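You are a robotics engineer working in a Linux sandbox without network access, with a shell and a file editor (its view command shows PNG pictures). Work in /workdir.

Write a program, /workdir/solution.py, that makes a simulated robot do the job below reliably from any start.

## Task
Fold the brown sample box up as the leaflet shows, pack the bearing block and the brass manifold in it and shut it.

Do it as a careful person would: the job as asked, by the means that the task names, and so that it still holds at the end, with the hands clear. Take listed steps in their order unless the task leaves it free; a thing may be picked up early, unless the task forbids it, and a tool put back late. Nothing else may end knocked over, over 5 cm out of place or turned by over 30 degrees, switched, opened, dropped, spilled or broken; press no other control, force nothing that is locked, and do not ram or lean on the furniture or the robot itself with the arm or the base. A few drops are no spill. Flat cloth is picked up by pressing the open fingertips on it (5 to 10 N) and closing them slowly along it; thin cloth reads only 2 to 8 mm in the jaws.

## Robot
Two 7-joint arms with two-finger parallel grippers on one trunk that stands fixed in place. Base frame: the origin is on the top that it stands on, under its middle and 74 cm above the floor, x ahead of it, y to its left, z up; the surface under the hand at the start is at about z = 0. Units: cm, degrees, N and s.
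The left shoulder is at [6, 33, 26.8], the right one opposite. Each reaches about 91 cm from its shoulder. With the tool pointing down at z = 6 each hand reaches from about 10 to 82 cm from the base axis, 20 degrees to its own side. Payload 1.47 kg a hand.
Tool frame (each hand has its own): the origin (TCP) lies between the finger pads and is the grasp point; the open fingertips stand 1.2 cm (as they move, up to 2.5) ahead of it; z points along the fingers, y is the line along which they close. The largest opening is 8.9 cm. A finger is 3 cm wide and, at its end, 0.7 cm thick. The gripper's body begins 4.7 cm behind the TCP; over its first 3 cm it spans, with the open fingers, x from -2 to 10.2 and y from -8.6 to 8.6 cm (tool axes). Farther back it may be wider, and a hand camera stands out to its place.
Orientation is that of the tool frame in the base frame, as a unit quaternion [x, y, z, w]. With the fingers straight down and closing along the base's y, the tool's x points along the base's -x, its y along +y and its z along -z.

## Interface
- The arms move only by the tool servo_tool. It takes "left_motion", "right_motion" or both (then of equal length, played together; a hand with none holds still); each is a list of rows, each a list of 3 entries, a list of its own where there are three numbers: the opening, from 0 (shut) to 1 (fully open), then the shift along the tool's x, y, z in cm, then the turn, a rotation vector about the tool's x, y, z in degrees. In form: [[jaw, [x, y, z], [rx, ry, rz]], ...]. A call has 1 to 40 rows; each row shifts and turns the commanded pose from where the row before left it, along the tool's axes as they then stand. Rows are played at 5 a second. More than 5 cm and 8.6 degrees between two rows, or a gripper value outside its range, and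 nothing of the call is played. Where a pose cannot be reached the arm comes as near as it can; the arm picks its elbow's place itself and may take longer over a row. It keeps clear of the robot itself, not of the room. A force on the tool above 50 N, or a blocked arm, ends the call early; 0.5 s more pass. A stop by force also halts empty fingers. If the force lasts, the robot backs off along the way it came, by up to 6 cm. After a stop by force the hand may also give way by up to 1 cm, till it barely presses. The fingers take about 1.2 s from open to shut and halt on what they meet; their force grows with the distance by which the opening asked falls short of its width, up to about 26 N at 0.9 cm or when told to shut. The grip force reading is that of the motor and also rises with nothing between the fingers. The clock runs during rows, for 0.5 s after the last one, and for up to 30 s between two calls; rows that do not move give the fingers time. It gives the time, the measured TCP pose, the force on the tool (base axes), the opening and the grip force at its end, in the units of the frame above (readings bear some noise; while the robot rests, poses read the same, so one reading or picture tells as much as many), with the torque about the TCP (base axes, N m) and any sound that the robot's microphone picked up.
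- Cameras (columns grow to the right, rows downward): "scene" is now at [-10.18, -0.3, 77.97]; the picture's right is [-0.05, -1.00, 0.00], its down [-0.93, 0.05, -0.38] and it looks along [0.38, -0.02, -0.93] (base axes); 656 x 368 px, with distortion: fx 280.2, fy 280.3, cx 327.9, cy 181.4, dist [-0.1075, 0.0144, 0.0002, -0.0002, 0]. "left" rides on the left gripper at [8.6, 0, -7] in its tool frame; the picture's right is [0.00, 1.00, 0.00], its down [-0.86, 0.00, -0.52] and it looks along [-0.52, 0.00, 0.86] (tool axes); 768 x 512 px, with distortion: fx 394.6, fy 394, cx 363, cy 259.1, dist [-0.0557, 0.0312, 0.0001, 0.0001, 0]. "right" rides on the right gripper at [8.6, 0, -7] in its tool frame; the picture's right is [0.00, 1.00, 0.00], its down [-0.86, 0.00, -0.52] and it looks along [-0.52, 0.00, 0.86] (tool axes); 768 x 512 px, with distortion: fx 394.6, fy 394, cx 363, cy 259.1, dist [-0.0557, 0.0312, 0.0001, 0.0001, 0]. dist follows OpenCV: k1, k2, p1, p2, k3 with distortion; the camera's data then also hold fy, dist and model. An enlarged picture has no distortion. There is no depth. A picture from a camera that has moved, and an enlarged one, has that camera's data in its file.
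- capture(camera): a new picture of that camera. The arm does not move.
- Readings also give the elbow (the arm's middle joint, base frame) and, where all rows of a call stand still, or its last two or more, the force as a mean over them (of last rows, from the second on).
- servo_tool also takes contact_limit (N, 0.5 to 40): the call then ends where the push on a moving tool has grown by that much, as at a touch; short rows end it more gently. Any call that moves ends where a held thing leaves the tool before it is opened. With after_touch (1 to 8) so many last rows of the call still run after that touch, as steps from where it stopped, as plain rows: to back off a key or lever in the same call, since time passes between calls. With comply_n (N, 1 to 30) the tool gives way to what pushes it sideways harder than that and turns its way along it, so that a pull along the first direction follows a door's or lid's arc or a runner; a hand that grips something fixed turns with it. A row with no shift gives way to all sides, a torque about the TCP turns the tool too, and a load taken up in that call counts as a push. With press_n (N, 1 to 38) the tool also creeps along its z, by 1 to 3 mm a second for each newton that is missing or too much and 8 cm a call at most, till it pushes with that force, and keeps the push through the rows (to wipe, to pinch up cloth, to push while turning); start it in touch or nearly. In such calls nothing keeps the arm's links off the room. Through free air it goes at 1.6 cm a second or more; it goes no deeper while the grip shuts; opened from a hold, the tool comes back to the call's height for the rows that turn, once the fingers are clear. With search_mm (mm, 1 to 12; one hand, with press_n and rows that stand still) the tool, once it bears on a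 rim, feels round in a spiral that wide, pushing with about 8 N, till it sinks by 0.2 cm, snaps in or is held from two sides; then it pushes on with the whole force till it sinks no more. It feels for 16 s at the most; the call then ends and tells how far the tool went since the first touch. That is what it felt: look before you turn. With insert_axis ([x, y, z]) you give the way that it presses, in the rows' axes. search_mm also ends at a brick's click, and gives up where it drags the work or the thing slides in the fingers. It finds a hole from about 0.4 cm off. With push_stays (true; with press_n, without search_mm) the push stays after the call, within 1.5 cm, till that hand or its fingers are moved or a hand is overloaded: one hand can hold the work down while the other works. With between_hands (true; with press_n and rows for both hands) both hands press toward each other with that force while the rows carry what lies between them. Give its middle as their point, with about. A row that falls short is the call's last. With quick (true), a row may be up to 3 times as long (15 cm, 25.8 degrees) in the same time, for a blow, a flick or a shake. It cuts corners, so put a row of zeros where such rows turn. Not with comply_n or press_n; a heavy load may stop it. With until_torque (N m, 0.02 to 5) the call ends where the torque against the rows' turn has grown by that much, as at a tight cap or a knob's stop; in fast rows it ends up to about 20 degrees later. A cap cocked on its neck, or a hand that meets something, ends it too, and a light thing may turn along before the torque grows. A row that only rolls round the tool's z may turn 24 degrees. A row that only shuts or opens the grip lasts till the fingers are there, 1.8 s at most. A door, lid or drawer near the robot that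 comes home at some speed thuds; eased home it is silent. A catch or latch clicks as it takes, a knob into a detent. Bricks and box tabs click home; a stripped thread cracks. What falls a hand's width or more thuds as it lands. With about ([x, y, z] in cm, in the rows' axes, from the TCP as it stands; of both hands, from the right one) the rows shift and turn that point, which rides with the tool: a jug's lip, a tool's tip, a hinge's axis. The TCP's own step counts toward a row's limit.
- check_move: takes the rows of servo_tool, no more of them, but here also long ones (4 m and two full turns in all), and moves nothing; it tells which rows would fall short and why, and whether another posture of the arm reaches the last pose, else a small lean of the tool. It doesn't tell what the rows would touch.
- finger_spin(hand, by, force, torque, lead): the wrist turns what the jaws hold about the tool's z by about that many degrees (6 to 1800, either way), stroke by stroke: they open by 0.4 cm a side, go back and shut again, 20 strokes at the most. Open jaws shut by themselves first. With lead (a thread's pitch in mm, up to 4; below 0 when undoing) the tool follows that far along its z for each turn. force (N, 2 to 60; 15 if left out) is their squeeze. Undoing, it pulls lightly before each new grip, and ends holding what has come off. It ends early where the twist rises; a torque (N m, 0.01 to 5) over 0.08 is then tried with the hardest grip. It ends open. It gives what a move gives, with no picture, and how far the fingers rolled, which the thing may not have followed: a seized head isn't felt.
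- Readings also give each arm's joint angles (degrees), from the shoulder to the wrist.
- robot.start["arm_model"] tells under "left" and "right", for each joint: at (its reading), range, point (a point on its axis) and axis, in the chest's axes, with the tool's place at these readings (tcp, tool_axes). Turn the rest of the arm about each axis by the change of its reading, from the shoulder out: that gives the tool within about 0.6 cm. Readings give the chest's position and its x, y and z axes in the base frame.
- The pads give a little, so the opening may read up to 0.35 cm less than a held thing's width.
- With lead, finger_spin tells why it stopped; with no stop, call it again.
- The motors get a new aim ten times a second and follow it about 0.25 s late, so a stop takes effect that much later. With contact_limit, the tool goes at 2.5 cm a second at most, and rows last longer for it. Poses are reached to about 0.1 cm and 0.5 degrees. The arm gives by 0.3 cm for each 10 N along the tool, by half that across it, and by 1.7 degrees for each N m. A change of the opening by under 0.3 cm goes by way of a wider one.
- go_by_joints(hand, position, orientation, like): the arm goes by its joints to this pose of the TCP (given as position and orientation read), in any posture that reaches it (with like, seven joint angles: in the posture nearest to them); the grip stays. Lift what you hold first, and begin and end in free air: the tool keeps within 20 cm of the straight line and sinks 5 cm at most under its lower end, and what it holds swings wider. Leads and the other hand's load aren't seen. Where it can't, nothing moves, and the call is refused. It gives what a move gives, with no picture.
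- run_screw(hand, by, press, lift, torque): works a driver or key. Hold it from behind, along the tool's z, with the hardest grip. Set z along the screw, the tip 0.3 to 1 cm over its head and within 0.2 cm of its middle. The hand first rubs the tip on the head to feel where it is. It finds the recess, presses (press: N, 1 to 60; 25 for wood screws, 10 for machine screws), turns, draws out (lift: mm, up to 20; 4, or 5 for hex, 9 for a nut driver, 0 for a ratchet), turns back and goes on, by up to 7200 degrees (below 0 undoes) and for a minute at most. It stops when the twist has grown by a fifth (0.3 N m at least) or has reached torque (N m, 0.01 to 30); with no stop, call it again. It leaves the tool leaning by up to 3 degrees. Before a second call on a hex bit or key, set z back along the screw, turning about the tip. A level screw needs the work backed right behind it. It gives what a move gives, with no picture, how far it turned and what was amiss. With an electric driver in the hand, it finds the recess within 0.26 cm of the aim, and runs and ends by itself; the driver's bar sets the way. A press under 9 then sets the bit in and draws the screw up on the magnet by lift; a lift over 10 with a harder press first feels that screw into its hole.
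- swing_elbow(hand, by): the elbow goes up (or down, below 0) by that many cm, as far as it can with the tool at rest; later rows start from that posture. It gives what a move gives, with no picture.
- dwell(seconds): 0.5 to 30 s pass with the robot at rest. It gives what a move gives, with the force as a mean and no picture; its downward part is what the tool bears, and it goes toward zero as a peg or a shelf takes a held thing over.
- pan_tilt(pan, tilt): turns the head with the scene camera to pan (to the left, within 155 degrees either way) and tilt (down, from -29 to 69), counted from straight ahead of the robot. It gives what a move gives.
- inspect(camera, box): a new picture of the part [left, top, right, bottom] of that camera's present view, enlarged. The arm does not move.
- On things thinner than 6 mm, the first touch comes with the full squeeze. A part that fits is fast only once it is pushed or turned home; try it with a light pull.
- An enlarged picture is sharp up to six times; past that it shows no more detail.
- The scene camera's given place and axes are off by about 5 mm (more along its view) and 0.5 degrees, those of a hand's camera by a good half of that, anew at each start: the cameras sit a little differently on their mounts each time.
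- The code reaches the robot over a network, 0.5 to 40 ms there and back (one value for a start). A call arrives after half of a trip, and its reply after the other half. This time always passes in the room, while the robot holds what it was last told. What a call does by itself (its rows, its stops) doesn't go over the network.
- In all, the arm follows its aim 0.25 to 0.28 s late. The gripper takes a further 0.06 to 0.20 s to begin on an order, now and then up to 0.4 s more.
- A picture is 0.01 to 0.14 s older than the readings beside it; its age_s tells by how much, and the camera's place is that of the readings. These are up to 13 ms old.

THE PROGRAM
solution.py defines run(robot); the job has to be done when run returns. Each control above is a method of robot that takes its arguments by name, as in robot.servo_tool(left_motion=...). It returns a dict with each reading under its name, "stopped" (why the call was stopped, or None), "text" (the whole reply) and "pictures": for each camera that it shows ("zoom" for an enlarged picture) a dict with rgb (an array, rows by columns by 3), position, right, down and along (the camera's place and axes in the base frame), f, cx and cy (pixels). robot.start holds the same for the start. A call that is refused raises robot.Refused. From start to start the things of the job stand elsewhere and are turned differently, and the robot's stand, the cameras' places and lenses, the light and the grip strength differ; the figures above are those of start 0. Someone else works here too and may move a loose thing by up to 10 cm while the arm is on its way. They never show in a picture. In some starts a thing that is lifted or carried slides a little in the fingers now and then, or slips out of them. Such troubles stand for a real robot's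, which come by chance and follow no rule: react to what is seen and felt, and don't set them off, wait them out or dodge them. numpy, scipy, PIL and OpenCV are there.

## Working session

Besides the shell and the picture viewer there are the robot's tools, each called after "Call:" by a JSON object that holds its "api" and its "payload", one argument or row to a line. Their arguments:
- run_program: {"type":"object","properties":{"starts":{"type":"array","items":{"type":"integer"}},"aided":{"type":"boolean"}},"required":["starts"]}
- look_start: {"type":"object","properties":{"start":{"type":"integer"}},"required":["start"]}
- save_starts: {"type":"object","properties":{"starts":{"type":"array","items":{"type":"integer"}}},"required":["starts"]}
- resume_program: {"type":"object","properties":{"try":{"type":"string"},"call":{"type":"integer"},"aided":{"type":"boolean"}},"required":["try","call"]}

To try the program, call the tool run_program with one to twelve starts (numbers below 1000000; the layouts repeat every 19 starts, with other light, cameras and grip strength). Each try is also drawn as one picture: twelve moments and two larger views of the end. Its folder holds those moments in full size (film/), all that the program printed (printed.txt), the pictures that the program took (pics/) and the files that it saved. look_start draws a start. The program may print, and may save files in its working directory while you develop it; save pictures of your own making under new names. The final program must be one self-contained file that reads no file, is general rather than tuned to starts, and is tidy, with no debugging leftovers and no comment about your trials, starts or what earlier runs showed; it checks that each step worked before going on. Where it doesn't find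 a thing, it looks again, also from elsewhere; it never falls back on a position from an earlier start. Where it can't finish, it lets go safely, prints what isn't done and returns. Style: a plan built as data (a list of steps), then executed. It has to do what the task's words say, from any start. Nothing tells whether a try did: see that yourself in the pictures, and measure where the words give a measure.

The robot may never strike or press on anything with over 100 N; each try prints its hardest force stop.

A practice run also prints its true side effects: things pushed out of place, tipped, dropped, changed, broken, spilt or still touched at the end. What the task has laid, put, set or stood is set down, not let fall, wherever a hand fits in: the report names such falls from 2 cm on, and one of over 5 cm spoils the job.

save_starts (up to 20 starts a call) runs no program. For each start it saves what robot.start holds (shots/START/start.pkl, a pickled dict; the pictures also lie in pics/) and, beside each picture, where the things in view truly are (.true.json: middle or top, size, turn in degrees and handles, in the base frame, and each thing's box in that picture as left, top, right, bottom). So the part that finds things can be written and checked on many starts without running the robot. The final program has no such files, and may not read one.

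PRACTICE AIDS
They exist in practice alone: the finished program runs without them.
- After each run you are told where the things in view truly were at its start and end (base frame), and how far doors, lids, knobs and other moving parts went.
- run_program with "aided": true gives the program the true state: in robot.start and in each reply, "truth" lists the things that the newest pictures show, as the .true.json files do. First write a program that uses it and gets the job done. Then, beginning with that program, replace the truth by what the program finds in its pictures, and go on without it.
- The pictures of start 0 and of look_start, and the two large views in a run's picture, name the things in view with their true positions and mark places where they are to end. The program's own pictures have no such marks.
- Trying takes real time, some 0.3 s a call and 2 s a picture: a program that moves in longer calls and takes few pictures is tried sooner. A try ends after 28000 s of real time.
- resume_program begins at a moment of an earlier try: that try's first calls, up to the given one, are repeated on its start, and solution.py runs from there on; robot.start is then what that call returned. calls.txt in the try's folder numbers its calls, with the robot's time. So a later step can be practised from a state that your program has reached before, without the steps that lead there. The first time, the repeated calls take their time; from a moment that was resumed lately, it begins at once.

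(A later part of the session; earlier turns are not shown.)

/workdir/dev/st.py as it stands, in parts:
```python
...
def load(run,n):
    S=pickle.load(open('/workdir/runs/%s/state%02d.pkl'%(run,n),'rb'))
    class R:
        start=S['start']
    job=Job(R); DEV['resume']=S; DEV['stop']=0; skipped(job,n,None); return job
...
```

View /workdir/runs/094_start200/film.png

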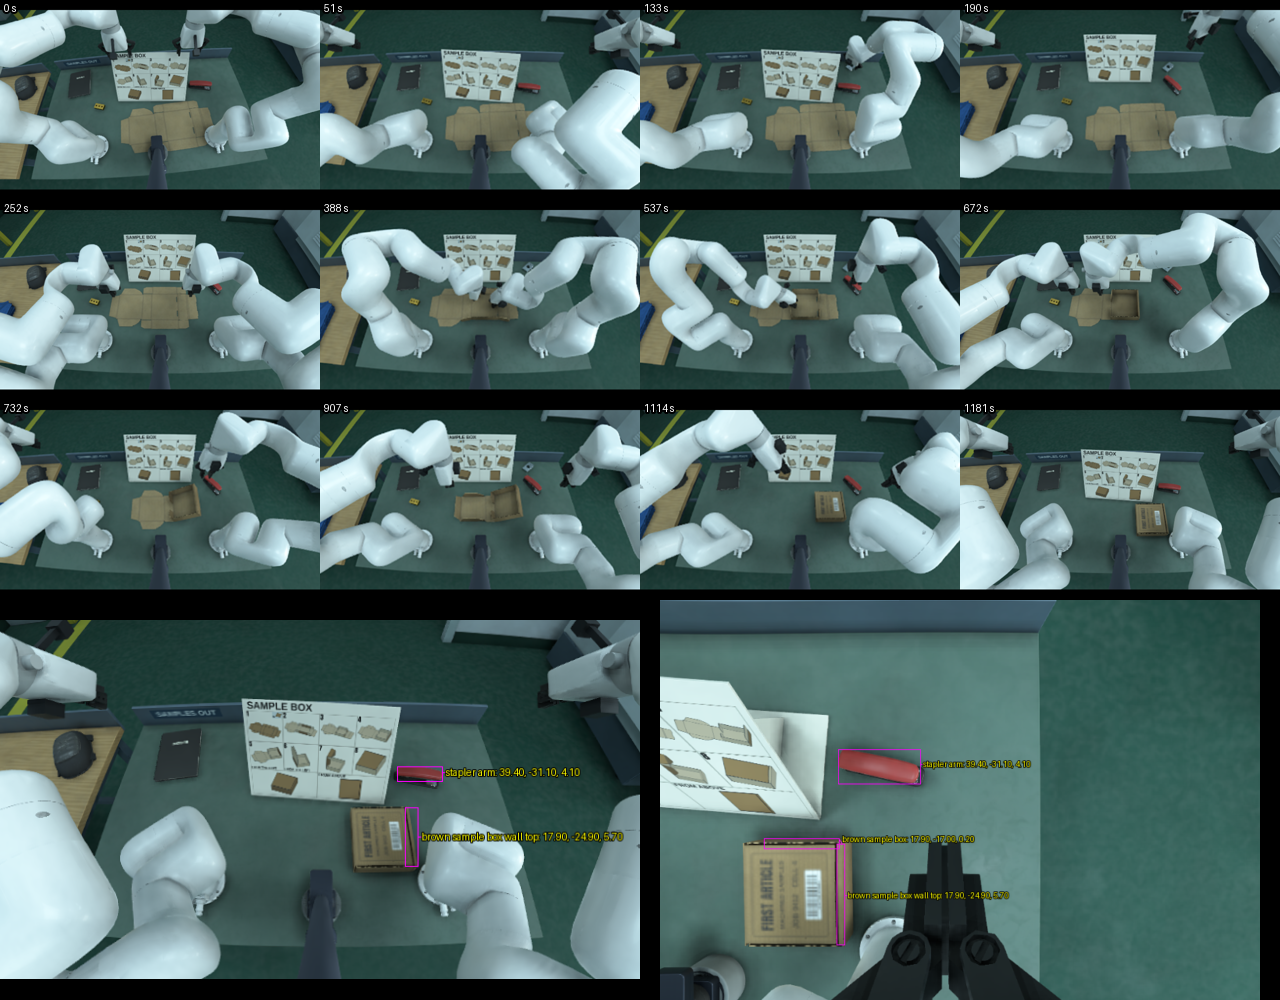

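```bash
cd /workdir; for n in 200 201 202 203 204 205 206 207 208 209 210 211; do echo "== $n"; cat runs/094_start$n/printed.txt; ls runs/094_start$n/pics | wc -l; done; ls runs/094_start200/pics | tail -20
```

```text
== 200
Trying to move the leaflet away: the fingers met something on their way to the bearing block.
Trying to fold the flap: stopped in row 14 (left hand): the force on the tool passed its limit at 50 N (the readings are from after the stop); the commanded pose is now the measured one.
Trying to pack the manifold: what was held slipped from the fingers.
The box is folded, packed and shut.
248
== 201
Trying to lay the blank out: a pose was out of reach.
Trying to put back what was moved: the leaflet did not go along.
The box is folded, packed and shut.
272
== 202
The box is folded, packed and shut.
228
== 203
Trying to pack the manifold: what was held slipped from the fingers.
The box is folded, packed and shut.
218
== 204
Trying to move the leaflet away: the bearing block is not in the fingers.
Trying to move the leaflet away: found no way to get at the bearing block.
Trying to move the leaflet away: found no way to get at the bearing block.
Trying to move the leaflet away: found no way to get at the bearing block.
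Trying to move the leaflet away: found no way to get at the bearing block.
Not done: move the leaflet away; clear the work area; lay the blank out; fold up the near side wall; fold up the far side wall; fold in the far back ear; fold in the far front ear; straighten the far side wall; fold in the near front ear; fold in the near back ear; straighten the near side wall; fold up the front wall; roll the inner wall over the ears; click the tabs home; fold the back wall; fold the far wing; fold the near wing; fold the flap; set the box on its bottom; pack the bearing block; pack the manifold; shut the box; push the box aside; put back what was moved; take the hands away.
42
== 205
The box is folded, packed and shut.
282
== 206
The box is folded, packed and shut.
270
== 207
The box is folded, packed and shut.
216
== 208
The box is folded, packed and shut.
216
== 209
The box is folded, packed and shut.
238
== 210
Trying to fold up the near side wall: stopped in row 2 (right hand): the force on the tool passed its limit at 50 N (the readings are from after the stop); the commanded pose is now the measured one.
The box is folded, packed and shut.
296
== 211
The box is folded, packed and shut.
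198
631_left.json
631_left.png
632_right.json
632_right.png
657_left.json
657_left.png
658_right.json
658_right.png
668_right.json
668_right.png
669_scene.json
669_scene.png
671_right.json
671_right.png
679_right.json
679_right.png
686_scene.json
686_scene.png
693_scene.json
693_scene.png
```

```bash
cd /workdir; cat > /tmp/sheet.py <<'E'
import sys,glob
from PIL import Image, ImageDraw
run=sys.argv[1]
ds=sorted(glob.glob(f'runs/{run}_start*'))
ims=[]
for d in ds:
    im=Image.open(d+'/film.png').convert('RGB')
    w,h=im.size
    c=im.crop((0,600,w,h)).resize((w*6//10,(h-600)*6//10))
    ImageDraw.Draw(c).text((5,5),d[-8:],fill='yellow')
    ims.append(c)
w,h=ims[0].size
for k in range(0,len(ims),6):
    S=Image.new('RGB',(w*2,h*3))
    for i,c in enumerate(ims[k:k+6]): S.paste(c,((i%2)*w,(i//2)*h))
    S.save(f'/tmp/ends_{run}_{k//6}.png')
E
python /tmp/sheet.py 094; cat src/g_job.py
```

```text
# ---------------------------------------------------------------- the job

WORK_AREA = at_height(rectangle(6, 44, -27.5, 36), 0)
BEHIND = at_height(rectangle(-30, 0, -90, 90), 0)
TRIES = 5
TRIES = 3  #D


class Job(Folder):
    """The folding, with what comes before and after it."""

    def __init__(self, robot):
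        rig = Rig(robot)
        table = Table(rig)
        super().__init__(rig, table, Mover(rig, table))
        self.set_aside = []

    def look_round(self):
        rig, table = self.rig, self.table
        rig.play({hand: [raised(hand.aim, 40)._replace(opening=0)] for hand in rig.hands})
        rig.call('pan_tilt', pan=0, tilt=62)
        table.survey(table.things, at_least=2)
        table.rail.place = table.rail.place.moved(0, table.rail.place.local(table.leaflet.place.origin)[1])

    def place_for_leaflet(self):
        """A place against the rail that leaves the most room for folding."""
        table = self.table

        def merit(place):
            unseen = table.unseen(table.leaflet.swept(place))
            return min(43.5, table.room_before(place)) - 0.1 * place.distance(table.leaflet.home) - 0.005 * unseen

        return max([table.leaflet.place] + [table.rail.place.moved(-10.4, shift) for shift in range(-16, 17, 2)], key=merit)

    def park(self, needed, reserved=(), also=()):
        """Carries the loose things out of the zones that are needed now, to places outside the reserved ones too.

        With also, the leaflet's parts at its next place, a part goes too if it could not be grasped beside those.
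        """
        table = self.table
        for thing in table.loose:
            grasps = self.mover.grasps(thing, self.rig.hands, table.solids(thing, table.leaflet, self.box, also=also))
            hemmed_in = also and thing is not table.stapler and not any(grasp[0] > 0.6 for grasp in grasps)
            if hemmed_in or footprint(needed, thing.rim()[:, 0], 1).any():
                others = [np.vstack(other.corners()) for other in table.things + table.stand if other is not thing]
                spots = table.spots(thing, [*needed, *reserved, *others], 2.5, (0, -45, 45))
                self.note_moved(thing)
                self.mover.carry(thing, spots, also=also)

    def note_moved(self, thing):
        if thing not in (self.table.block, self.table.manifold, *self.set_aside):
            self.set_aside.append(thing)

    def areas_for_box(self):
        return [WORK_AREA, self.box.swept(Place(*FRONT[:2], 0))]

    def move_leaflet_away(self):
        leaflet, target = self.table.leaflet, self.place_for_leaflet()
        log('   leaflet to', np.array(target), self.table.room_before(target))  #D
        if leaflet.place.distance(target) > 0.7:
            self.park([leaflet.swept(target)], self.areas_for_box(), leaflet.corners(target))
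            self.note_moved(leaflet)
            self.mover.slide_leaflet(target)
        if self.table.room_before(leaflet.place) < 38:
            raise Trouble('the leaflet leaves too little room')

    def clear_work_area(self):
        leaflet = self.table.leaflet
        self.park(self.areas_for_box(), [leaflet.swept(leaflet.home)])

    def lay_out_blank(self):
        """Drags the blank to where it is folded, and learns on it how the hands' cameras sit."""
        table, views = self.table, []
        self.mover.drag_box(table.place_of(NEAR_SIDE))
        for camera, y in ((-90, 24), (0, 16), (90, 20)):
            poses = {hand: self.box.place.tool((0, 4 + hand.side * y, 22), down(camera * hand.side), opening=0) for hand in self.rig.hands}
            if views:
                self.rig.play({hand: [pose] for hand, pose in poses.items()})
            else:
                for hand, pose in poses.items():
                    hand.travel(pose, 22)
            views += table.views('left', 'right')
        if not table.follow(self.box, views) or fit(self.box, views, cameras=[table.cameras['left'], table.cameras['right']]) < 0.85:
            raise Trouble('the blank does not look as it should')
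        told(self.box); log('   mounts', table.cameras['left'].mount, table.cameras['right'].mount)  #D

    def pack(self, part, x):
        """Lays a part on the box's bottom, lengthwise; the way leads round the lid where that allows a lower one."""
        table, thing = self.table, getattr(self.table, part)
        if thing.fallen:
            self.set_upright()
        other, place = table.manifold if thing is table.block else table.block, self.box.place
        routes = [()] + [place.world([(side, 27, 0), (side, -2, 0)])[:, :2] for side in (-13, 13)]
        targets = [place.moved(side * x, y, yaw) for y in (0, 2.5, -2) for side in (1, -1) for yaw in (90, -90)]
        targets += [place.moved(0, y, yaw) for y in (-4, 4.5) for yaw in (0, 180)]
        free = [target for target in targets if not footprint(other.corners(), thing.rim(target)[:, 0], 1).any()]
        if thing.fallen or self.room_in_box(thing) < 0:
            try:
                self.mover.carry(thing, free, CARD, routes)
            except NoWay:
                if self.room_in_box(thing) < 0:
                    raise
        if self.room_in_box(thing) < 0:
            raise Trouble(f'the {thing.name} does not lie well inside the box')
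        thing.lost = False

    def room_in_box(self, thing, place=None):
        """How much room the thing leaves for the lid's wings and flap and the back wall; below 0 if it is in their way."""
        x, y, _ = self.box.place.local(thing.corners(place)[0]).T
        return min(7.8 - np.abs(x).max(), 6.9 + y.min(), 8.2 - y.max())

    def push_box_aside(self):
        """Takes the box out of the way of the things that are to go back."""
        table, box = self.table, self.box
        table.block.place = table.manifold.place = None
        with_fingers = at_height(rectangle(-8.5, 8.5, -4.5, 4.5), 0)
        needed = [thing.swept(thing.home) if thing is table.leaflet else thing.home.world(with_fingers) for thing in self.set_aside]
        others = [np.vstack(other.corners()) for other in (table.leaflet, table.rail, table.stapler, *table.stand)]
        for _ in range(5):
            if not footprint(needed, box.rim()[:, 0], 0.7).any():
                return
            self.mover.push_box(table.spots(box, [*needed, *others, BEHIND], 1.5))
        raise Trouble('the box is still in the way')

    def put_back(self):
        """Takes the moved things home, round the box where that allows a lower way."""
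        while self.set_aside:
            thing = self.set_aside[-1]
            if thing.fallen:
                self.table.survey([self.box])
                self.push_box_aside()
            if thing is self.table.leaflet and not thing.place.near(thing.home, 2, 8):
                self.mover.slide_leaflet(thing.home)
            elif thing.fallen or not thing.place.near(thing.home, 2, 8):
                routes = [self.box.place.world([(x, side * 16, 0), (x, -side * 16, 0)])[:, :2] for x in (18, -18) for side in (1, -1)]
                self.mover.carry(thing, [thing.home], routes=[(), *routes])
            self.set_aside.pop()

    def stand_clear(self):
        for hand in self.rig.hands:
            self.table.look_out(hand)

    def let_go(self):
        """Sets down what a hand carries and draws both hands back, the holding one last."""
        for hand in sorted(self.rig.hands, key=lambda hand: bool(self.hold) and self.hold.side == hand.side):
            if self.hold and self.hold.side == hand.side:
                self.release()
            hand.let_go()

    def recover(self):
        self.let_go()
        lost = [thing for thing in self.table.things if thing.lost]
        if lost:
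            self.table.survey(lost)


Step = namedtuple('Step', 'name action arguments', defaults=[()])
PLAN = [
    Step('look over the table', Job.look_round),
    Step('move the leaflet away', Job.move_leaflet_away),
    Step('clear the work area', Job.clear_work_area),
    Step('lay the blank out', Job.lay_out_blank),
    Step('fold up the near side wall', Job.fold, ['near wall']),
    Step('fold up the far side wall', Job.fold, ['far wall']),
    Step('fold in the far back ear', Job.fold_ear, ['far', 'back']),
    Step('fold in the far front ear', Job.fold_ear, ['far', 'front']),
    Step('straighten the far side wall', Job.straighten, ['far', LEFT_HOLD]),
    Step('fold in the near front ear', Job.fold_ear, ['near', 'front']),
    Step('fold in the near back ear', Job.fold_ear, ['near', 'back']),
    Step('straighten the near side wall', Job.straighten, ['near', RIGHT_HOLD]),
    Step('fold up the front wall', Job.raise_front),
    Step('roll the inner wall over the ears', Job.curl_inner_wall),
    Step('click the tabs home', Job.lock_inner_wall),
    Step('fold the back wall', Job.fold_back),
    Step('fold the far wing', Job.fold, ['far wing']),
    Step('fold the near wing', Job.fold, ['near wing']),
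    Step('fold the flap', Job.fold, ['flap']),
    Step('set the box on its bottom', Job.set_upright),
    Step('pack the bearing block', Job.pack, ['block', -3.1]),
    Step('pack the manifold', Job.pack, ['manifold', 3.5]),
    Step('shut the box', Job.shut),
    Step('push the box aside', Job.push_box_aside),
    Step('put back what was moved', Job.put_back),
    Step('take the hands away', Job.stand_clear)]


def attempt(job, step):
    """Tries a step a few times. Returns whether it worked."""
    for again in range(TRIES):
        try:
            if again:
                job.recover()
            step.action(job, *step.arguments)
            return True
        except Trouble as trouble:
            print(f'Trying to {step.name}: {trouble}.')
            log('TROUBLE', trouble); [show(hand, '', job.box.place) for hand in job.rig.hands]  #D
    return False


def run(robot):
    job = Job(robot)
    for number, step in enumerate(PLAN):
        if skipped(job, number, step): continue  #D
        if not attempt(job, step):
            attempt(job, Step('let go', Job.let_go))
            print('Not done: ' + '; '.join(left.name for left in PLAN[number:]) + '.')
            return
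    print('The box is folded, packed and shut.')
```

View /tmp/ends_094_0.png

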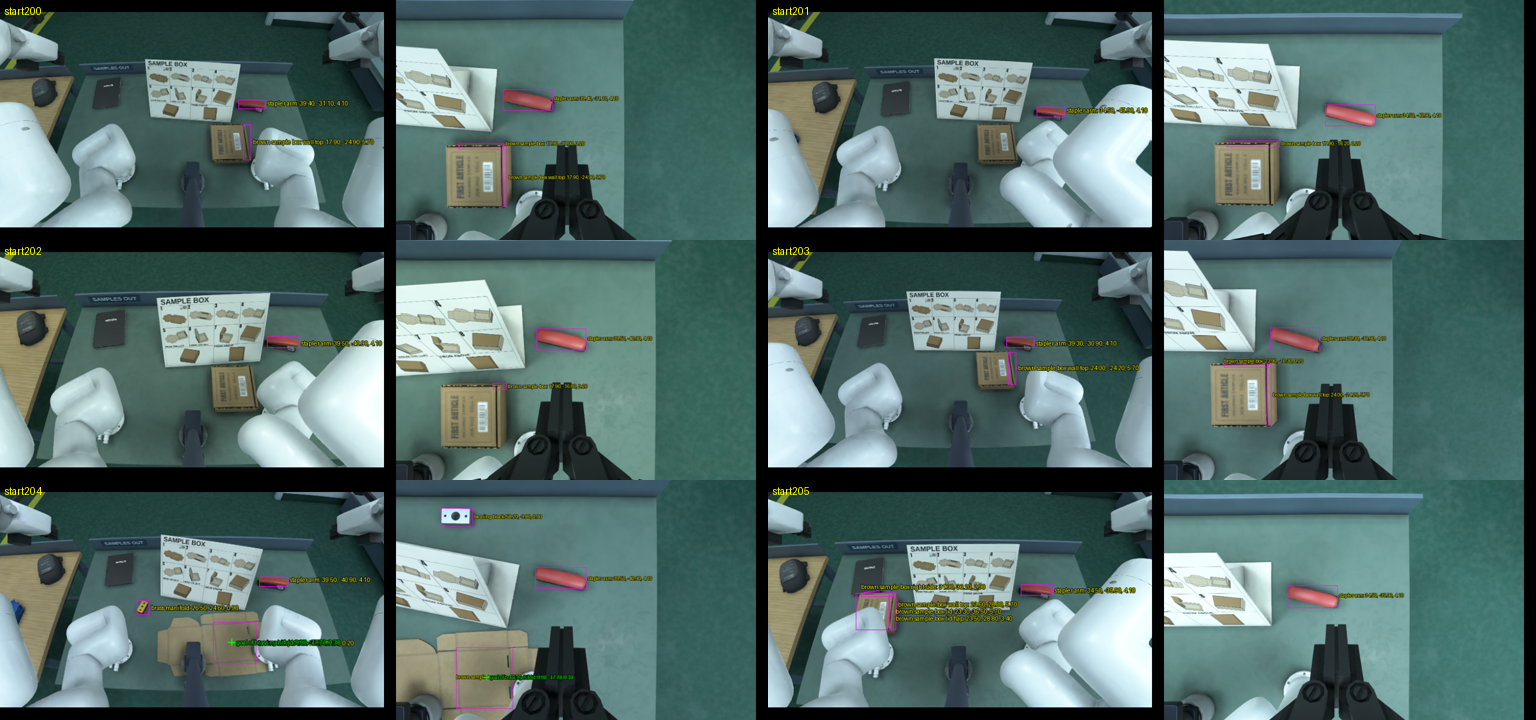

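View /tmp/ends_094_1.png

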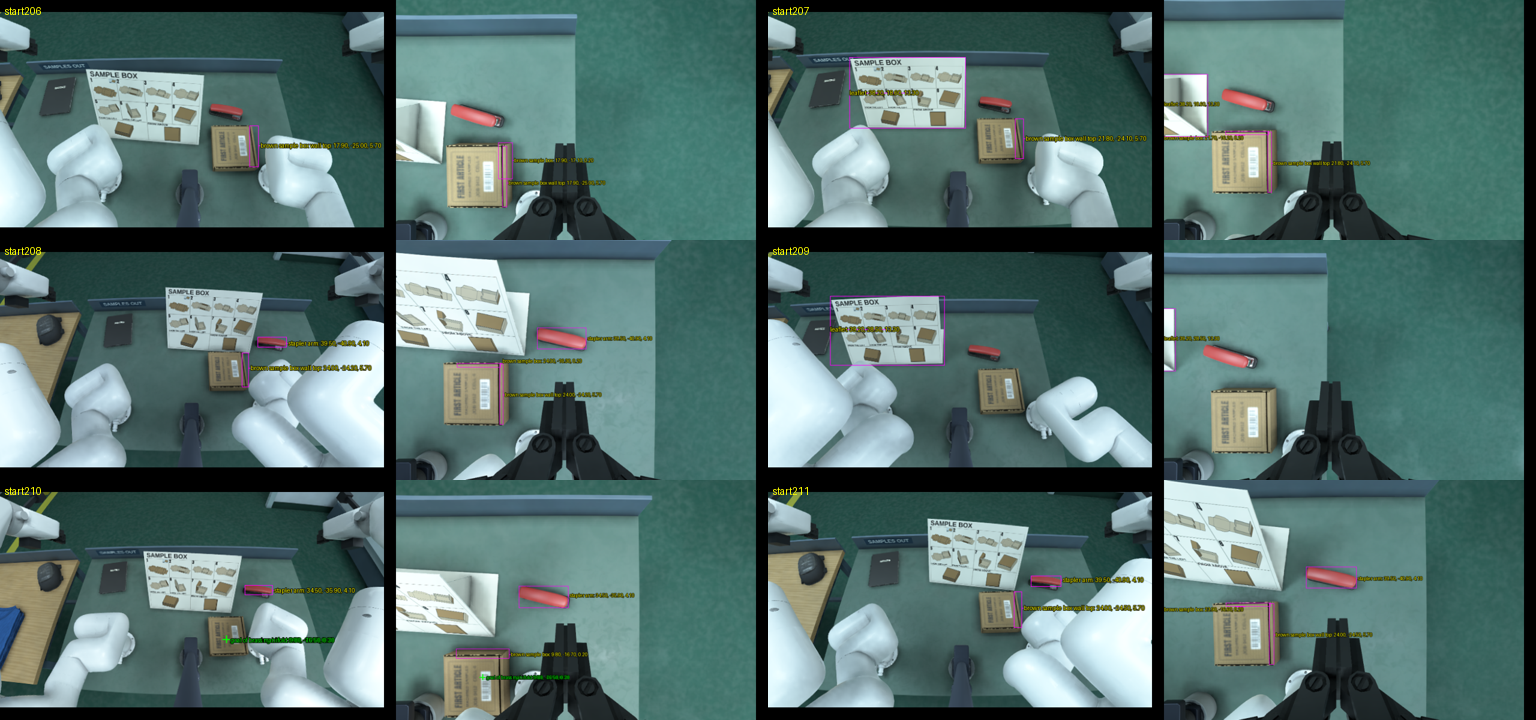

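View /workdir/runs/094_start210/film.png

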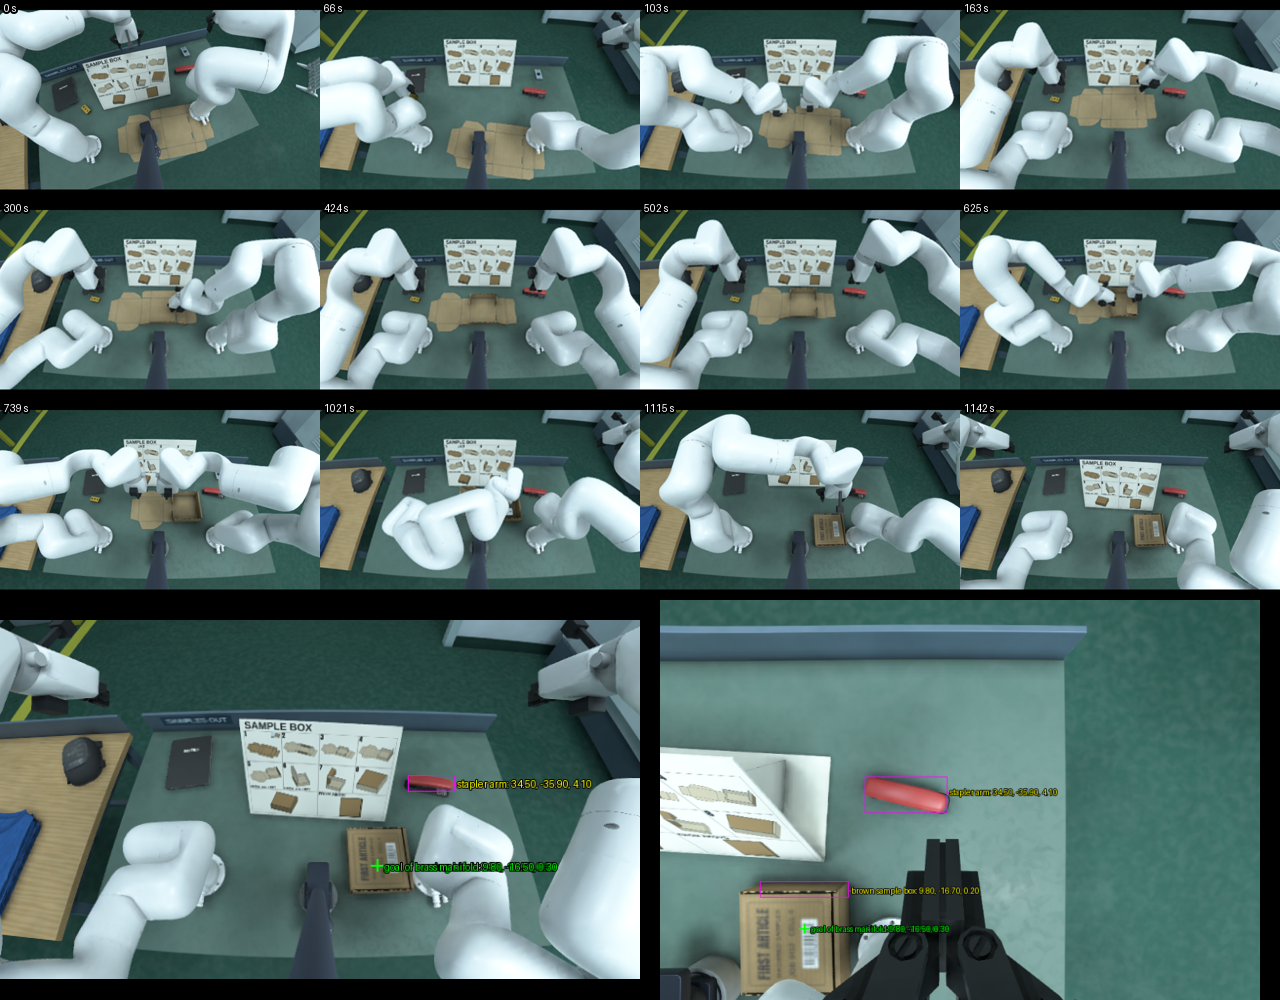

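```bash
cd /workdir; cat src/e_moves.py
```

```text
# ---------------------------------------------------------------- moving things about

Carry = namedtuple('Carry', 'hand grasp room way end target load')
LIFTS = (3.5, 8, 12, 17, 22, 30)  # heights over the table at which a thing may be carried
DRAG_YIELD = 0.85                # share of the fingers' way that dragged card goes along


class Mover:
    """Carries, slides, drags and pushes the things of the table."""

    def __init__(self, rig, table):
        self.rig, self.table = rig, table
        self.barred = []             # hands and points on the box with which a drag has gone wrong
        self.least = TIGHT           # room that a grasp has to leave; more once the hand has met something

    def hands_near(self, place):
        return sorted(self.rig.hands, key=lambda hand: np.linalg.norm(hand.arm.foot - place.origin))

    def make_room_for(self, hand):
        self.table.look_out(hand.other, LOOKOUTS[2])

    def grasps(self, thing, hands, solids, place=None):
        """Grasps across the thing's width that keep off the solids, the upright and central ones first."""
        width, place = np.ptp(thing.corners(BASE)[0][:, 1]), place or thing.place
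        floor = self.table.floor_at(place)
        for along, lean, hand, camera in product((0, -2.4, 2.4), (0, -20, 15), hands, (0, 180)):
            R = down(camera, lean, camera)
            tcp = np.array([along, 0, 0.25 + finger_reach(width) * cosd(lean) + 1.5 * abs(sind(lean))])
            grasp = place.tool(tcp + floor * Z, R, np.zeros(3), width + (1.8 if along else 3))
            room = self.table.clearance(hand, [raised(grasp, 37), grasp, grasp._replace(opening=width)], solids)
            if room > self.least:
                yield room, hand, R, tcp, grasp

    def carries(self, thing, hands, targets, floor, routes, also):
        """Ways to carry the thing to one of the targets, each with its clearance; the low ways first.

        A tall thing may sag in the fingers till they hold its top.
        """
        table = self.table
        solids, later = table.solids(thing), table.solids(thing, also=also)
        length, width, _ = np.ptp(thing.corners(BASE)[0], axis=0)
        for target, (room, hand, R, tcp, grasp) in product(targets, self.grasps(thing, hands, solids)):
            if not 20 < np.linalg.norm(target.origin - hand.arm.foot) < 72 or hand.side * target.y < -22:
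                continue
            end = target.tool(tcp + floor * Z, R, np.zeros(3), width + (1.4 if floor else 2.5))
            at_end = table.clearance(hand, [raised(end, 30), end], later)
            for lift, route in product(LIFTS, routes) if at_end > TIGHT else ():
                height, sag = tcp[2] + lift, np.clip(thing.height - 1.7, 0, lift - LIFTS[0])
                load = [np.r_[R.T @ ((x, 0, width / 2 - sag) - tcp), width / 2] for x in np.linspace(-1, 1, 5) * (length - width) / 2]
                way = [Pose(np.r_[grasp.p[:2], height], grasp.R, width)]
                way += divide(way + [Pose(np.r_[xy, height], end.R) for xy in (*route, end.p[:2])], 8, 45)
                way[1:-1] = map(hand.kept_off, way[1:-1])
                on_way = table.clearance(hand, way, solids, load)
                yield min(room, at_end, on_way - 1), Carry(hand, grasp, room, way, end, target, load)
                if on_way > 1.5 or (on_way == -np.inf and lift > 12):
                    break

    def lowered(self, carry, solids):
        """The carry's way, as near to the table as each stretch of it allows."""
        poses = carry.way[:1] + divide(carry.way, 3, 20)
        heights, free = np.full(len(poses), poses[0].p[2]), True
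        for height in carry.grasp.p[2] + np.array(LIFTS[::-1]):
            if height < poses[0].p[2] - 0.5:
                level = [pose._replace(p=np.r_[pose.p[:2], height]) for pose in poses]
                free &= self.table.clearances(carry.hand, level, solids, carry.load) > 2
                heights[free] = height
        return [Pose(np.r_[pose.p[:2], height], pose.R, 0) for pose, height in zip(poses, maximum_filter1d(heights, 3))]

    def draws(self, thing):
        """Ways to draw a part under the shut fingertips to where it can be grasped in more ways; the short and upright ones first."""
        table, solids, floor = self.table, self.table.solids(thing), self.table.floor_at(thing.place)
        directions = table.rail.place.yaw + np.arange(0, 360, 45)
        turns = [down(toward + camera, lean, toward) for lean, toward, camera
                 in product((0, 20, 35), directions - thing.place.yaw, (90, 270, 0, 180)) if lean or camera == 90]

        def room(place):
            return gaps(thing.rim(place)[:, 0] + (0.2 + 3 * floor) * Z, solids).min()

        @cache
        def good_grasps(place):
            return sum(grasp[0] > 0.4 for grasp in self.grasps(thing, self.rig.hands, solids, place))

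        for more, distance, direction in product((3, 1), (1.5, 3, 5, 8, 12, 18, 26), directions):
            goal = Place(*(thing.place.origin + distance * heading(direction))[:2], thing.place.yaw)
            least = min(room(thing.place.toward(goal, part)) for part in between(0, 1, int(distance)))
            free = least > np.clip(room(thing.place) - 0.1, 0, 0.3) and table.unseen(thing.swept(goal)) < 4
            if free and good_grasps(goal) >= good_grasps(thing.place) + more:
                for R, hand in product(turns, self.hands_near(goal)):
                    top = (floor + thing.height + np.hypot(*R[:2, 2])) * Z
                    start, end = (place.tool(top, R, opening=0) for place in (thing.place, goal))
                    yield table.clearance(hand, [raised(start, 37), start, end], solids), (hand, start, end, goal)

    def draw_clear(self, thing):
        """Draws a part a little way, with the fingertips pressed on its top."""
        hand, start, end, goal = first_clear(self.draws(thing), f'get at the {thing.name}', 0.5)
        log('   draw', thing.name, hand.name, np.array(goal), start.R[:, 2], start.R[:, 0])  #D
        self.make_room_for(hand)
        hand.travel(raised(start, 15))
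        thing.lost = True
        hand.move(raised(start, start.p[2] + 2.5))
        if hand.shift(-3.5 * Z, step=0.2, contact_limit=5):
            hand.bear_down(10)
            show(hand, 'on part')  #D
            hand.shift((end.p - start.p) + 0.4 * unit(end.p - start.p), step=0.5, rest=2, contact_limit=15)
            show(hand, 'drawn')  #D
        hand.move(raised(hand.aim, 15))
        thing.place = goal
        if not self.table.follow(thing, self.table.views(hand.name)):
            raise Trouble(f'lost sight of the {thing.name}')

    def approach(self, thing, *wishes):
        """Plans a carry and hovers over the thing; plans anew until a close look finds it where it was thought to be."""
        table, hands, settled = self.table, self.hands_near(thing.place), False
        for _ in range(6):
            planned, shape, thing.lost = thing.place, thing.shape, True
            try:
                carry = first_clear(self.carries(thing, hands, *wishes), f'carry the {thing.name}', 0.5)
            except NoWay:
                if thing is table.stapler:
                    raise
                self.draw_clear(thing)
                hands, settled = self.hands_near(thing.place), False
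                continue
            if not settled:
                self.make_room_for(carry.hand)
            carry.hand.travel(raised(carry.grasp, 15))
            if settled:
                return carry
            if table.follow(thing, table.views(carry.hand.name)):
                settled = thing.shape is shape and thing.place.near(planned, 2, 10)
            else:
                table.survey([thing])
            hands = [carry.hand] if settled else self.hands_near(thing.place)
        raise Trouble(f'the {thing.name} does not stay where it is seen')

    def carry(self, thing, targets, floor=0.0, routes=((),), also=()):
        """Picks the thing up and sets it down at the first target that can be reached; what fell into the box comes right out first."""
        table, carry = self.table, self.approach(thing, targets, floor, routes, also)
        hand, end, way = carry.hand, carry.end, self.lowered(carry, table.solids(thing))
        if thing.fallen and table.floor_at(thing.place):
            way = [raised(pose, carry.grasp.p[2] + LIFTS[1]) for pose in way]
        log('   carry', thing.name, thing.ways_up.index(thing.shape), hand.name, np.array(carry.target), 'z', end.R[:, 2], ' '.join('%.0f,%.0f,%.0f' % tuple(table.box.place.local(p.p)) for p in way[::3]))  #D
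        hand.move(raised(carry.grasp, 15), raised(carry.grasp, carry.grasp.p[2] + thing.height + 1))
        thing.lost = True
        if hand.move(carry.grasp, contact_limit=12):
            self.least = min(carry.room + 0.5, 0.8) if carry.room < 0.8 else self.least
            raise Trouble(f'the fingers met something on their way to the {thing.name}')
        hand.grip(0)
        if not -0.7 < hand.width - carry.way[0].opening < 1.0:
            raise Trouble(f'the {thing.name} is not in the fingers')
        hand.loaded, thing.fallen, self.least = True, True, TIGHT
        try:
            hand.move(*way, raised(end, min(way[-1].p[2], end.p[2] + 8))._replace(opening=0), step=3.2, carrying=True)
        finally:
            thing.place = Place(*hand.aim.p[:2], thing.place.yaw)
        for newtons in (5, 12):
            if hand.aim.p[2] > end.p[2] + 0.5:
                hand.shift((end.p[2] - 0.1 - hand.aim.p[2]) * Z, step=0.4, contact_limit=newtons, carrying=True)
        thing.place, thing.fallen = carry.target, False
        show(hand, 'set')  #D
        hand.grip(end.opening)
        hand.loaded = False
        hand.move(raised(hand.aim, 15))
        if not table.follow(thing, table.views(hand.name)) or thing.place.distance(carry.target) > 3:
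            raise Trouble(f'the {thing.name} does not lie where it was put')

    def slides(self, target):
        """Grips on a side edge of the leaflet's board from which it can be slid to the target."""
        table, leaflet = self.table, self.table.leaflet
        slope = np.array([cosd(60), 0, sind(60)])
        everything, others = table.solids(), table.solids(leaflet)
        for (tilt, height), hand, camera in product(((20, 15), (45, 15), (45, 26), (65, 26)), self.rig.hands, (1, -1)):
            R = tool_axes(-hand.side * cosd(tilt) * Y - sind(tilt) * slope, camera * slope)
            point = np.array([-9.5, hand.side * 20, CARD / 2]) + height * slope
            grip, end = (place.tool(point, R, np.zeros(3), 5.5) for place in (leaflet.place, target))
            way = [raised(backed(grip, 8), 40), backed(grip, 8), grip]
            room = min(table.clearance(hand, way, everything),
                       table.clearance(hand, [grip, end, backed(end, 8), raised(backed(end, 8), 40)], others))
            yield room, (hand, point, R)

    def slide_leaflet(self, target):
        """Slides the leaflet by a side edge of its board."""
        table, leaflet = self.table, self.table.leaflet
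        hand, point, R = first_clear(self.slides(target), 'slide the leaflet')
        log('   slide', hand.name, point, R[:, 2], R[:, 0], np.array(target))  #D
        self.make_room_for(hand)

        def grip_at(place, opening=None):
            return place.tool(point, R, np.zeros(3), opening)

        hand.travel(backed(grip_at(leaflet.place, 5.5), 8), 40)
        seen = leaflet.place
        if not table.follow(leaflet, table.views('scene')) or not leaflet.place.near(seen, 3, 10):
            raise Trouble('the leaflet is not where it was')
        hand.move(backed(grip_at(leaflet.place), 4), grip_at(leaflet.place), step=2)
        hand.grip(0)
        if not 0.1 < hand.width < 1:
            raise Trouble('the leaflet is not in the fingers')
        distance, leaflet.lost = leaflet.place.distance(target), True
        way = [grip_at(leaflet.place.toward(target, part)) for part in between(0, 1, int(distance) + 3)]
        hand.move(*way[:-2], carrying=True)
        if hand.move(*way[-2:], contact_limit=4, carrying=True):
            hand.shift(-0.2 * unit(target.origin - leaflet.place.origin))
        hand.grip(5.5)
        leaflet.place = target
        hand.move(backed(hand.aim, 8))
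        if not table.follow(leaflet, table.views('scene')) or not leaflet.place.near(target, 2, 6):
            raise Trouble('the leaflet did not go along')
        table.look_out(hand)

    def pressed_spots(self, hand, target):
        """Where the hand could press on flat card to drag the box, with its tool's turn and the card's width around.

        The bottom is left out, as it judders under a finger.
        """
        box, spots = self.table.box, []
        flat = [(0, 21, 8), (0, 27, 7), (4, 20, 3.5), (-4, 20, 3.5)]
        if box.angles.get('bottom', 0) < 5:
            flat += [(0, 12.3, 7)]
        if box.angles.get('front', 0) < 10:
            flat += [(0, -12.3, 7), (0, -16, 6), (4.5, -12.3, 4), (4.5, -16, 4)]
        if max(box.angles.values(), default=0) < 10:
            flat += [(6, 11.5, 5), (6.5, 22, 6), (9.5, 23, 3)] + [(10.8, y, 3.5) for y in (-10, -5, 0, 5, 10)]
        for (x, y, width), lean in product(flat, (0, 12)):
            point = box.place.world((x, y, 0))
            toward = azimuth(unit(point) + unit(point - hand.arm.foot))
            R = box.place.axes.T @ down(wrap(box.place.yaw - target.yaw) / 2, lean, toward)
            free = all(np.linalg.norm(point - other.arm.foot) > (19 if other is hand else 22) for other in self.rig.hands)
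            if free and np.linalg.norm(point) > 11 and (hand, (x, y, 0)) not in self.barred:
                spots.append(((x, y, 0), R, width - 0.2 * lean))
        return spots

    def drags(self, target):
        """Ways to drag the box toward the target, with both hands or else with one; the longest and firmest first."""
        table, box = self.table, self.table.box
        solids, choices = table.solids(box), []
        left, right = ([(hand, *spot) for spot in self.pressed_spots(hand, target)] for hand in self.rig.hands)
        for a, b in product(left, right):
            apart = box.place.world(a[1]) - box.place.world(b[1])
            if apart[1] > 14 and a[1][1] - b[1][1] > 14:
                choices.append((20 + min(a[3], b[3]) + 0.1 * (a[1][1] - b[1][1]) + 0.1 * (a[3] + b[3]), [a, b]))
        choices += [(spot[3] - 0.2 * np.hypot(spot[1][0], spot[1][1] - 7), [spot]) for spot in left + right]
        rooms = {}
        for _, presses in sorted(choices, key=lambda choice: -choice[0]):
            goal = target if len(presses) == 2 else target._replace(yaw=box.place.yaw)
            travel = max(np.linalg.norm(goal.world(point) - box.place.world(point)) for _, point, _, _ in presses)
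            goal = box.place.toward(goal, min(1, 2.5 * min(press[3] for press in presses) / max(travel, 0.1)))
            for hand, point, R, _ in presses:
                if (hand, id(R)) not in rooms:
                    start, end = (place.tool(point + 0.5 * Z, R, opening=0) for place in (box.place, goal))
                    rooms[hand, id(R)] = table.clearance(hand, [raised(start, 22), start, end], solids)
            yield min(rooms[hand, id(R)] for hand, _, R, _ in presses), (presses, goal)

    def drag_box(self, target, distance=0.6, angle=2):
        """Drags the open box over the table under pressing fingertips."""
        table, box = self.table, self.table.box
        for _ in range(16):
            if box.place.near(target, distance, angle):
                return
            presses, goal = first_clear(self.drags(target), 'drag the box')
            log('   drag', [(h.name, p, R[:, 2].round(1)) for h, p, R, _ in presses], np.array(goal))  #D
            hands, planned = [press[0] for press in presses], box.place
            self.barred += [press[:2] for press in presses]

            def ways(place, *heights):
                return {hand: [place.tool(point + (z + 1.4 * np.hypot(*R[:2, 2]) / 2) * Z, R, opening=0) for z in heights]
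                        for hand, point, R, _ in presses}

            if len(hands) == 1:
                self.make_room_for(hands[0])
            hovers = ways(planned, 16)
            if any(np.linalg.norm(hand.aim.p - way[0].p) > 3 for hand, way in hovers.items()):
                for hand in sorted(hands, key=lambda hand: hand.side * (hand.aim.p[1] - hovers[hand][0].p[1])):
                    hand.travel(hovers[hand][0], 37 if hand.aim.p[2] > 30 else 18)
                table.see_box(table.views(*(hand.name for hand in hands), 'scene'))
                if not box.place.near(planned, 2, 6):
                    self.barred = []
                    continue
            self.rig.play(ways(box.place, 3, 1), rest=1)
            self.rig.play(ways(box.place, CARD - 0.35), step=0.3, rest=1)
            for hand in hands: show(hand, 'pressed')  #D
            travel = max(0.3, *(np.linalg.norm(goal.world(point) - box.place.world(point)) for _, point, _, _ in presses))
            steps = int(3 * travel) + 2
            along = [ways(box.place.toward(goal, part), CARD - 0.35) for part in between(0, (1 + 0.25 / travel) / DRAG_YIELD, steps)]
            self.rig.play({hand: [way[hand][0] for way in along] for hand in hands}, rest=1, contact_limit=30)
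            done = np.argmin([sum(np.linalg.norm(way[hand][0].p - hand.aim.p) for hand in hands) for way in along])
            for hand in hands: show(hand, 'dragged')  #D
            self.rig.play({hand: [raised(hand.aim, 3.5), raised(hand.aim, 18.5)] for hand in hands})
            box.place, self.barred = box.place.toward(goal, (done + 1) / steps), []
            table.see_box(table.views(*(hand.name for hand in hands), 'scene'))
        raise Trouble('the box did not come to its place')

    def pushes(self, start, end):
        """Ways to push the shut box with the spread fingers from one place to another along one of its axes."""
        table, box, shift = self.table, self.table.box, start.local(end.origin)
        everything, others, toward = table.solids(box, also=box.corners(start)), table.solids(box), azimuth(shift)
        leans = (0, 0), (15, 180), (12, 0), (16, 90), (16, -90)
        for (lean, off), hand, camera in product(leans, self.hands_near(start), (toward, toward + 180)):
            R = down(camera, lean, toward + off)
            behind, pushed = (place.tool(2.5 * Z - gap * unit(shift), R, finger_reach(OPEN) * Z, OPEN)
                              for place, gap in ((start, 12), (end, 10.2)))
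            yield min(table.clearance(hand, [raised(behind, 37), behind], everything),
                      table.clearance(hand, [behind, pushed, raised(pushed, 30)], others)), (hand, behind, pushed, end)

    def push_routes(self, targets):
        """The first pushes of routes that take the box to one of the targets in one or two legs."""
        table, box = self.table, self.table.box
        obstacles = [np.vstack(thing.corners()) for thing in (table.leaflet, table.rail, table.stapler, *table.stand)]
        for target, axis in product(targets, (Y, X)):
            corner = box.place.moved(*(box.place.local(target.origin) * axis)[:2])
            legs = [(a, b) for a, b in ((box.place, corner), (corner, target)) if a.distance(b) > 1.5]
            passed = [box.rim(a.toward(b, part))[:, 0] for a, b in legs for part in (0.3, 0.6, 1)]
            if legs and not footprint(obstacles, np.vstack(passed), 0.5).any():
                best = [max(self.pushes(*leg), key=lambda option: min(option[0], 0.8)) for leg in legs]
                yield min(room for room, _ in best), best[0][1]

    def push_box(self, targets):
        """Pushes the shut box once, toward the first of the targets that can be reached."""
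        hand, behind, end, place = first_clear(self.push_routes(targets), 'push the box aside', 0.4)
        log('   push', hand.name, np.array(place), end.R[:, 0], end.R[:, 2])  #D
        self.make_room_for(hand)
        hand.travel(raised(behind, 10))
        hand.move(behind, end, step=1.2)
        hand.move(end._replace(p=end.p + unit(behind.p - end.p)), raised(end, 22))
        self.table.box.place = place
        self.table.see_box(self.table.views(hand.name, 'scene'))
```

```bash
cd /workdir; cat > /tmp/packed.py <<'E'
import sys,glob,re,json,os
import numpy as np, cv2
from PIL import Image, ImageDraw
run=sys.argv[1]
out=[]
for d in sorted(glob.glob(f'runs/{run}_start*')):
    # the last hand picture that shows much brass
    best=None
    for f in sorted(glob.glob(d+'/pics/*_left.png')+glob.glob(d+'/pics/*_right.png'), key=lambda f:int(os.path.basename(f).split('_')[0]))[::-1]:
        j=json.load(open(f[:-4]+'.json')) if os.path.exists(f[:-4]+'.json') else None
        im=np.array(Image.open(f).convert('RGB'))
        hsv=cv2.cvtColor(im,cv2.COLOR_RGB2HSV)
        m=(hsv[...,0]>17)&(hsv[...,0]<34)&(hsv[...,1]>165)&(hsv[...,2]>70)
        m=cv2.morphologyEx(m.astype(np.uint8),cv2.MORPH_OPEN,np.ones((7,7),np.uint8))
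        if m.sum()>1500:
            best=f;break
    if best:
        c=Image.open(best).convert('RGB').resize((384,256))
        ImageDraw.Draw(c).text((5,5),d[-8:]+' '+os.path.basename(best),fill='yellow')
        out.append(c)
S=Image.new('RGB',(384*4,256*3))
for i,c in enumerate(out): S.paste(c,((i%4)*384,(i//4)*256))
S.save(f'/tmp/packed_{run}.png')
E
python /tmp/packed.py 094; cat src/d_table.py
```

```text
# ---------------------------------------------------------------- the table

LOOKOUTS = [(33, 42, 56), (60, 17, 54), (44, 58, 50), (28, 18, 56)]    # of the left camera; the right one's are mirrored
REACHED = (-10, 72, -70, 75)                                           # the area that is searched
TIGHT = -0.2                                                           # the least clearance of the arm's generous model


class Table:
    """What is known of the table and of the things on it."""

    def __init__(self, rig):
        self.rig = rig
        self.cameras = {name: Camera(name) for name in ('scene', 'left', 'right')}
        self.leaflet, self.rail, self.box = Thing('leaflet', LEAFLET, {'board': 60}), Thing('rail', RAIL), Thing('box', BLANK)
        self.loose = (Thing('stapler', STAPLER), Thing('bearing block', BLOCK, on_side=BLOCK_ON_SIDE),
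                      Thing('manifold', MANIFOLD, on_side=MANIFOLD_ON_SIDE))
        self.stapler, self.block, self.manifold = self.loose
        self.things = [self.leaflet, self.rail, self.box, *self.loose]
        feet = [Thing('foot', FOOT, place=Place(*hand.arm.foot[:2], 0)) for hand in rig.hands]
        self.stand, self.feet = [Thing('post', POST, place=BASE), *feet], [Thing('foot of the post', FOOT, place=BASE), *feet]
        self.grid = grid_of(-20, 80, -80, 100, 1)
        self.bare = np.zeros(self.grid.shape[:2], bool)

    def views(self, *names):
        replies = {name: self.rig.robot.capture(camera=name) for name in names}
        for name in names: keep(replies[name], name)  #D
        views = [View(self.cameras[name], reply['pictures'][name]) for name, reply in replies.items()]
        for view in views:
            self.bare |= sample(view.scores['table'], view.project(self.grid)) > 0.7
        return views

    def look_out(self, hand, lookout=LOOKOUTS[0]):
        """Lifts the hand out of the way, its camera looking straight down."""
        R = down(0) @ turn(Y, CAMERA_PITCH)
        hand.travel(BASE.tool(np.multiply(lookout, (1, hand.side, 1)), R, CAMERA, 0))

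    def survey(self, wanted, at_least=1):
        """Finds these things, looking from more places for as long as one of them is missing."""
        views, missing = [], [thing for thing in self.things if thing in wanted]
        for count, lookout in enumerate(LOOKOUTS, 1):
            for hand in sorted(self.rig.hands, key=lambda hand: hand.side * hand.aim.p[1]):
                self.look_out(hand, lookout)
            views += self.views('left', 'right', 'scene') if count == 1 else self.views('left', 'right')
            for thing in missing[:] if count >= at_least else []:
                yaws = range(-75, 76, 4) if thing in (self.leaflet, self.rail) else range(0, thing.shape.period, 8)
                area = thing.place.around(25) if thing.fallen and count < 3 else REACHED
                if find(thing, views, area, yaws, self.hiding(thing, missing)):
                    if thing is self.leaflet:
                        fit(thing, views, cameras=[self.cameras['scene']], reaches=(2.5, 1.5, 0.8, 0.4))
                    elif thing not in self.loose:
                        fit(thing, views)
                    thing.home, thing.lost = thing.home or thing.place, False
                    missing.remove(thing)
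                    told(thing)  #D
            if not missing:
                break
        for thing in (self.leaflet, self.box, *self.loose):
            if thing.place:
                self.bare |= footprint(thing.corners(), self.grid, 2)
        if missing:
            raise Trouble('could not find the ' + ' and the '.join(thing.name for thing in missing))

    def hiding(self, thing, missing=()):
        """The things that could be taken for this one."""
        others = [self.leaflet, self.block, self.manifold] if thing in self.loose else []
        return self.feet + [other for other in others if other.place and other not in (thing, *missing)]

    def follow(self, thing, views, hinges=()):
        """Fits the thing near where it was last seen. Returns whether it was found there."""
        place, angles, thing.lost = thing.place, thing.angles, True
        share = fit(thing, views, hinges, reaches=(1.2, 0.7, 0.4))
        if share < 0.8 or (thing in self.loose and (thing.fallen or not thing.place.near(place, 1, 10))):
            thing.place, thing.angles = place, angles
            yaws = place.yaw + (np.arange(-90, 90, 10) if thing in self.loose else np.arange(-40, 41, 4))
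            if not find(thing, views, place.around(14), yaws, self.hiding(thing), hinges):
                log('   LOST', thing.name, '%.2f' % share)  #D
                return False
            fit(thing, views, hinges, reaches=(0.7, 0.4))
        told(thing, share)  #D
        thing.lost = False
        return True

    def see_box(self, views, hinges=(), unsure=(), held=False):
        """Follows the box and these hinges; the unsure ones may be at any angle.

        Once its back wall is creased, the open box may rest on its lid as well as on its bottom.
        """
        box = self.box
        crease = box.angles.get('bottom', 0) + box.angles.get('back', 0)
        if 10 < crease < 60 and not held:
            guess_angles(box, views, [{'bottom': crease, 'back': 0}, {'bottom': 0, 'back': crease}])
        hinges = sorted({*unsure, *(hinge for hinge in hinges if box.angles.get(hinge, 0) > 5)})
        for _ in range(2 if hinges else 1):
            for hinge in unsure:
                guess_angles(box, views, [{hinge: angle} for angle in range(0, 111, 10)])
            found = self.follow(box, views, hinges)
        if not found:
            raise Trouble('lost sight of the box')

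    def floor_at(self, place):
        return CARD * footprint(self.box.corners(), place.origin)

    def unseen(self, points):
        """How many square cm under these points' hull are not known to be bare."""
        return (footprint([points], self.grid) & ~self.bare).sum()

    def room_before(self, place):
        """How far ahead the table is free for folding with the leaflet at this place."""
        x, y, z = self.leaflet.rim(place)[:, 0].T
        return (x - 0.58 * z)[(y > -32) & (y < 22) & (z < 9)].min(initial=50)

    def place_of(self, station):
        return Place(min(station.x, self.room_before(self.leaflet.place) - station.room), station.y, 0)

    def solids(self, *but, also=()):
        """The sides of the convex parts of all things but these, and where each part's sides begin."""
        parts = list(also)
        for thing in self.things + self.stand:
            if thing not in but and thing.place:
                corners = thing.corners()
                parts += [np.vstack([corners[0], corners[0] * (1, 1, 0)])] if len(corners) == 1 else corners
        if self.leaflet not in but:
            parts.append(self.leaflet.place.world([(x, y, z) for y in (-13, 13) for x, z in ((-9.5, 0), (9.7, 0), (5, 25))]))
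        sides = [ConvexHull(part).equations for part in parts]
        return np.vstack(sides), np.cumsum([0] + [len(part) for part in sides[:-1]])

    def clearances(self, hand, poses, solids, load=()):
        """How near the arm, and balls given in its tool frame, come to the solids at each pose; -inf if out of reach."""
        postures = hand.arm.follow(poses, hand.arm.posture(poses[0]))
        if postures is None:
            return np.full(len(poses), -np.inf)
        balls = np.array([[*hand.arm.balls(joints, pose.opening), *(np.r_[pose.p + pose.R @ ball[:3], ball[3]] for ball in load)]
                          for joints, pose in zip(postures, poses)])
        off_shoulder = balls[..., :3] - hand.other.arm.shoulder
        off_shoulder[..., 2] -= off_shoulder[..., 2].clip(0, 20)
        return (np.minimum(gaps(balls[..., :3], solids), np.linalg.norm(off_shoulder, axis=2) - SHOULDER) - balls[..., 3]).min(axis=1)

    def clearance(self, hand, way, solids, load=()):
        return self.clearances(hand, way[:1] + divide(way, 5, 20), solids, load).min()

    def spots(self, thing, zones, margin, turns=(0,)):
        """The places on the bare table where the thing keeps a margin to all zones, a choice with the nearest first."""
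        room = cv2.distanceTransform(np.uint8(self.bare & ~footprint(zones, self.grid)), cv2.DIST_L2, 5)
        spots = []
        for yaw in thing.place.yaw + np.array(turns):
            outline = np.unique(np.int32(np.round(thing.rim(Place(0, 0, yaw))[::3, 0, :2])), axis=0)
            least = np.min([np.roll(room, -offset, axis=(0, 1)) for offset in outline], axis=0)
            spots += [Place(x, y, yaw) for x, y, _ in self.grid[::2, ::2][least[::2, ::2] > margin]]
        chosen = []
        for spot in sorted(spots, key=lambda spot: spot.distance(thing.place) + 0.05 * abs(spot.yaw - thing.place.yaw)):
            if len(chosen) < 30 and not any(spot.near(other, 5, 1) for other in chosen):
                chosen.append(spot)
        return chosen


def gaps(points, solids):
    """How far each point lies at least from the nearest of the solids; below 0 inside one."""
    sides, starts = solids
    return np.maximum.reduceat(points @ sides[:, :3].T + sides[:, 3], starts, axis=-1).min(axis=-1)


def first_clear(options, what, wanted=1.0):
    """Of (clearance, choice) pairs, the first choice that leaves the wanted room, else the roomiest."""
    best = TIGHT, None
    for clearance, choice in options:
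        if clearance > wanted:
            return choice
        if clearance > best[0]:
            best = clearance, choice
    if best[1] is None:
        raise NoWay(f'found no way to {what}')
    log('   tight %.2f to' % best[0], what)  #D
    return best[1]
```

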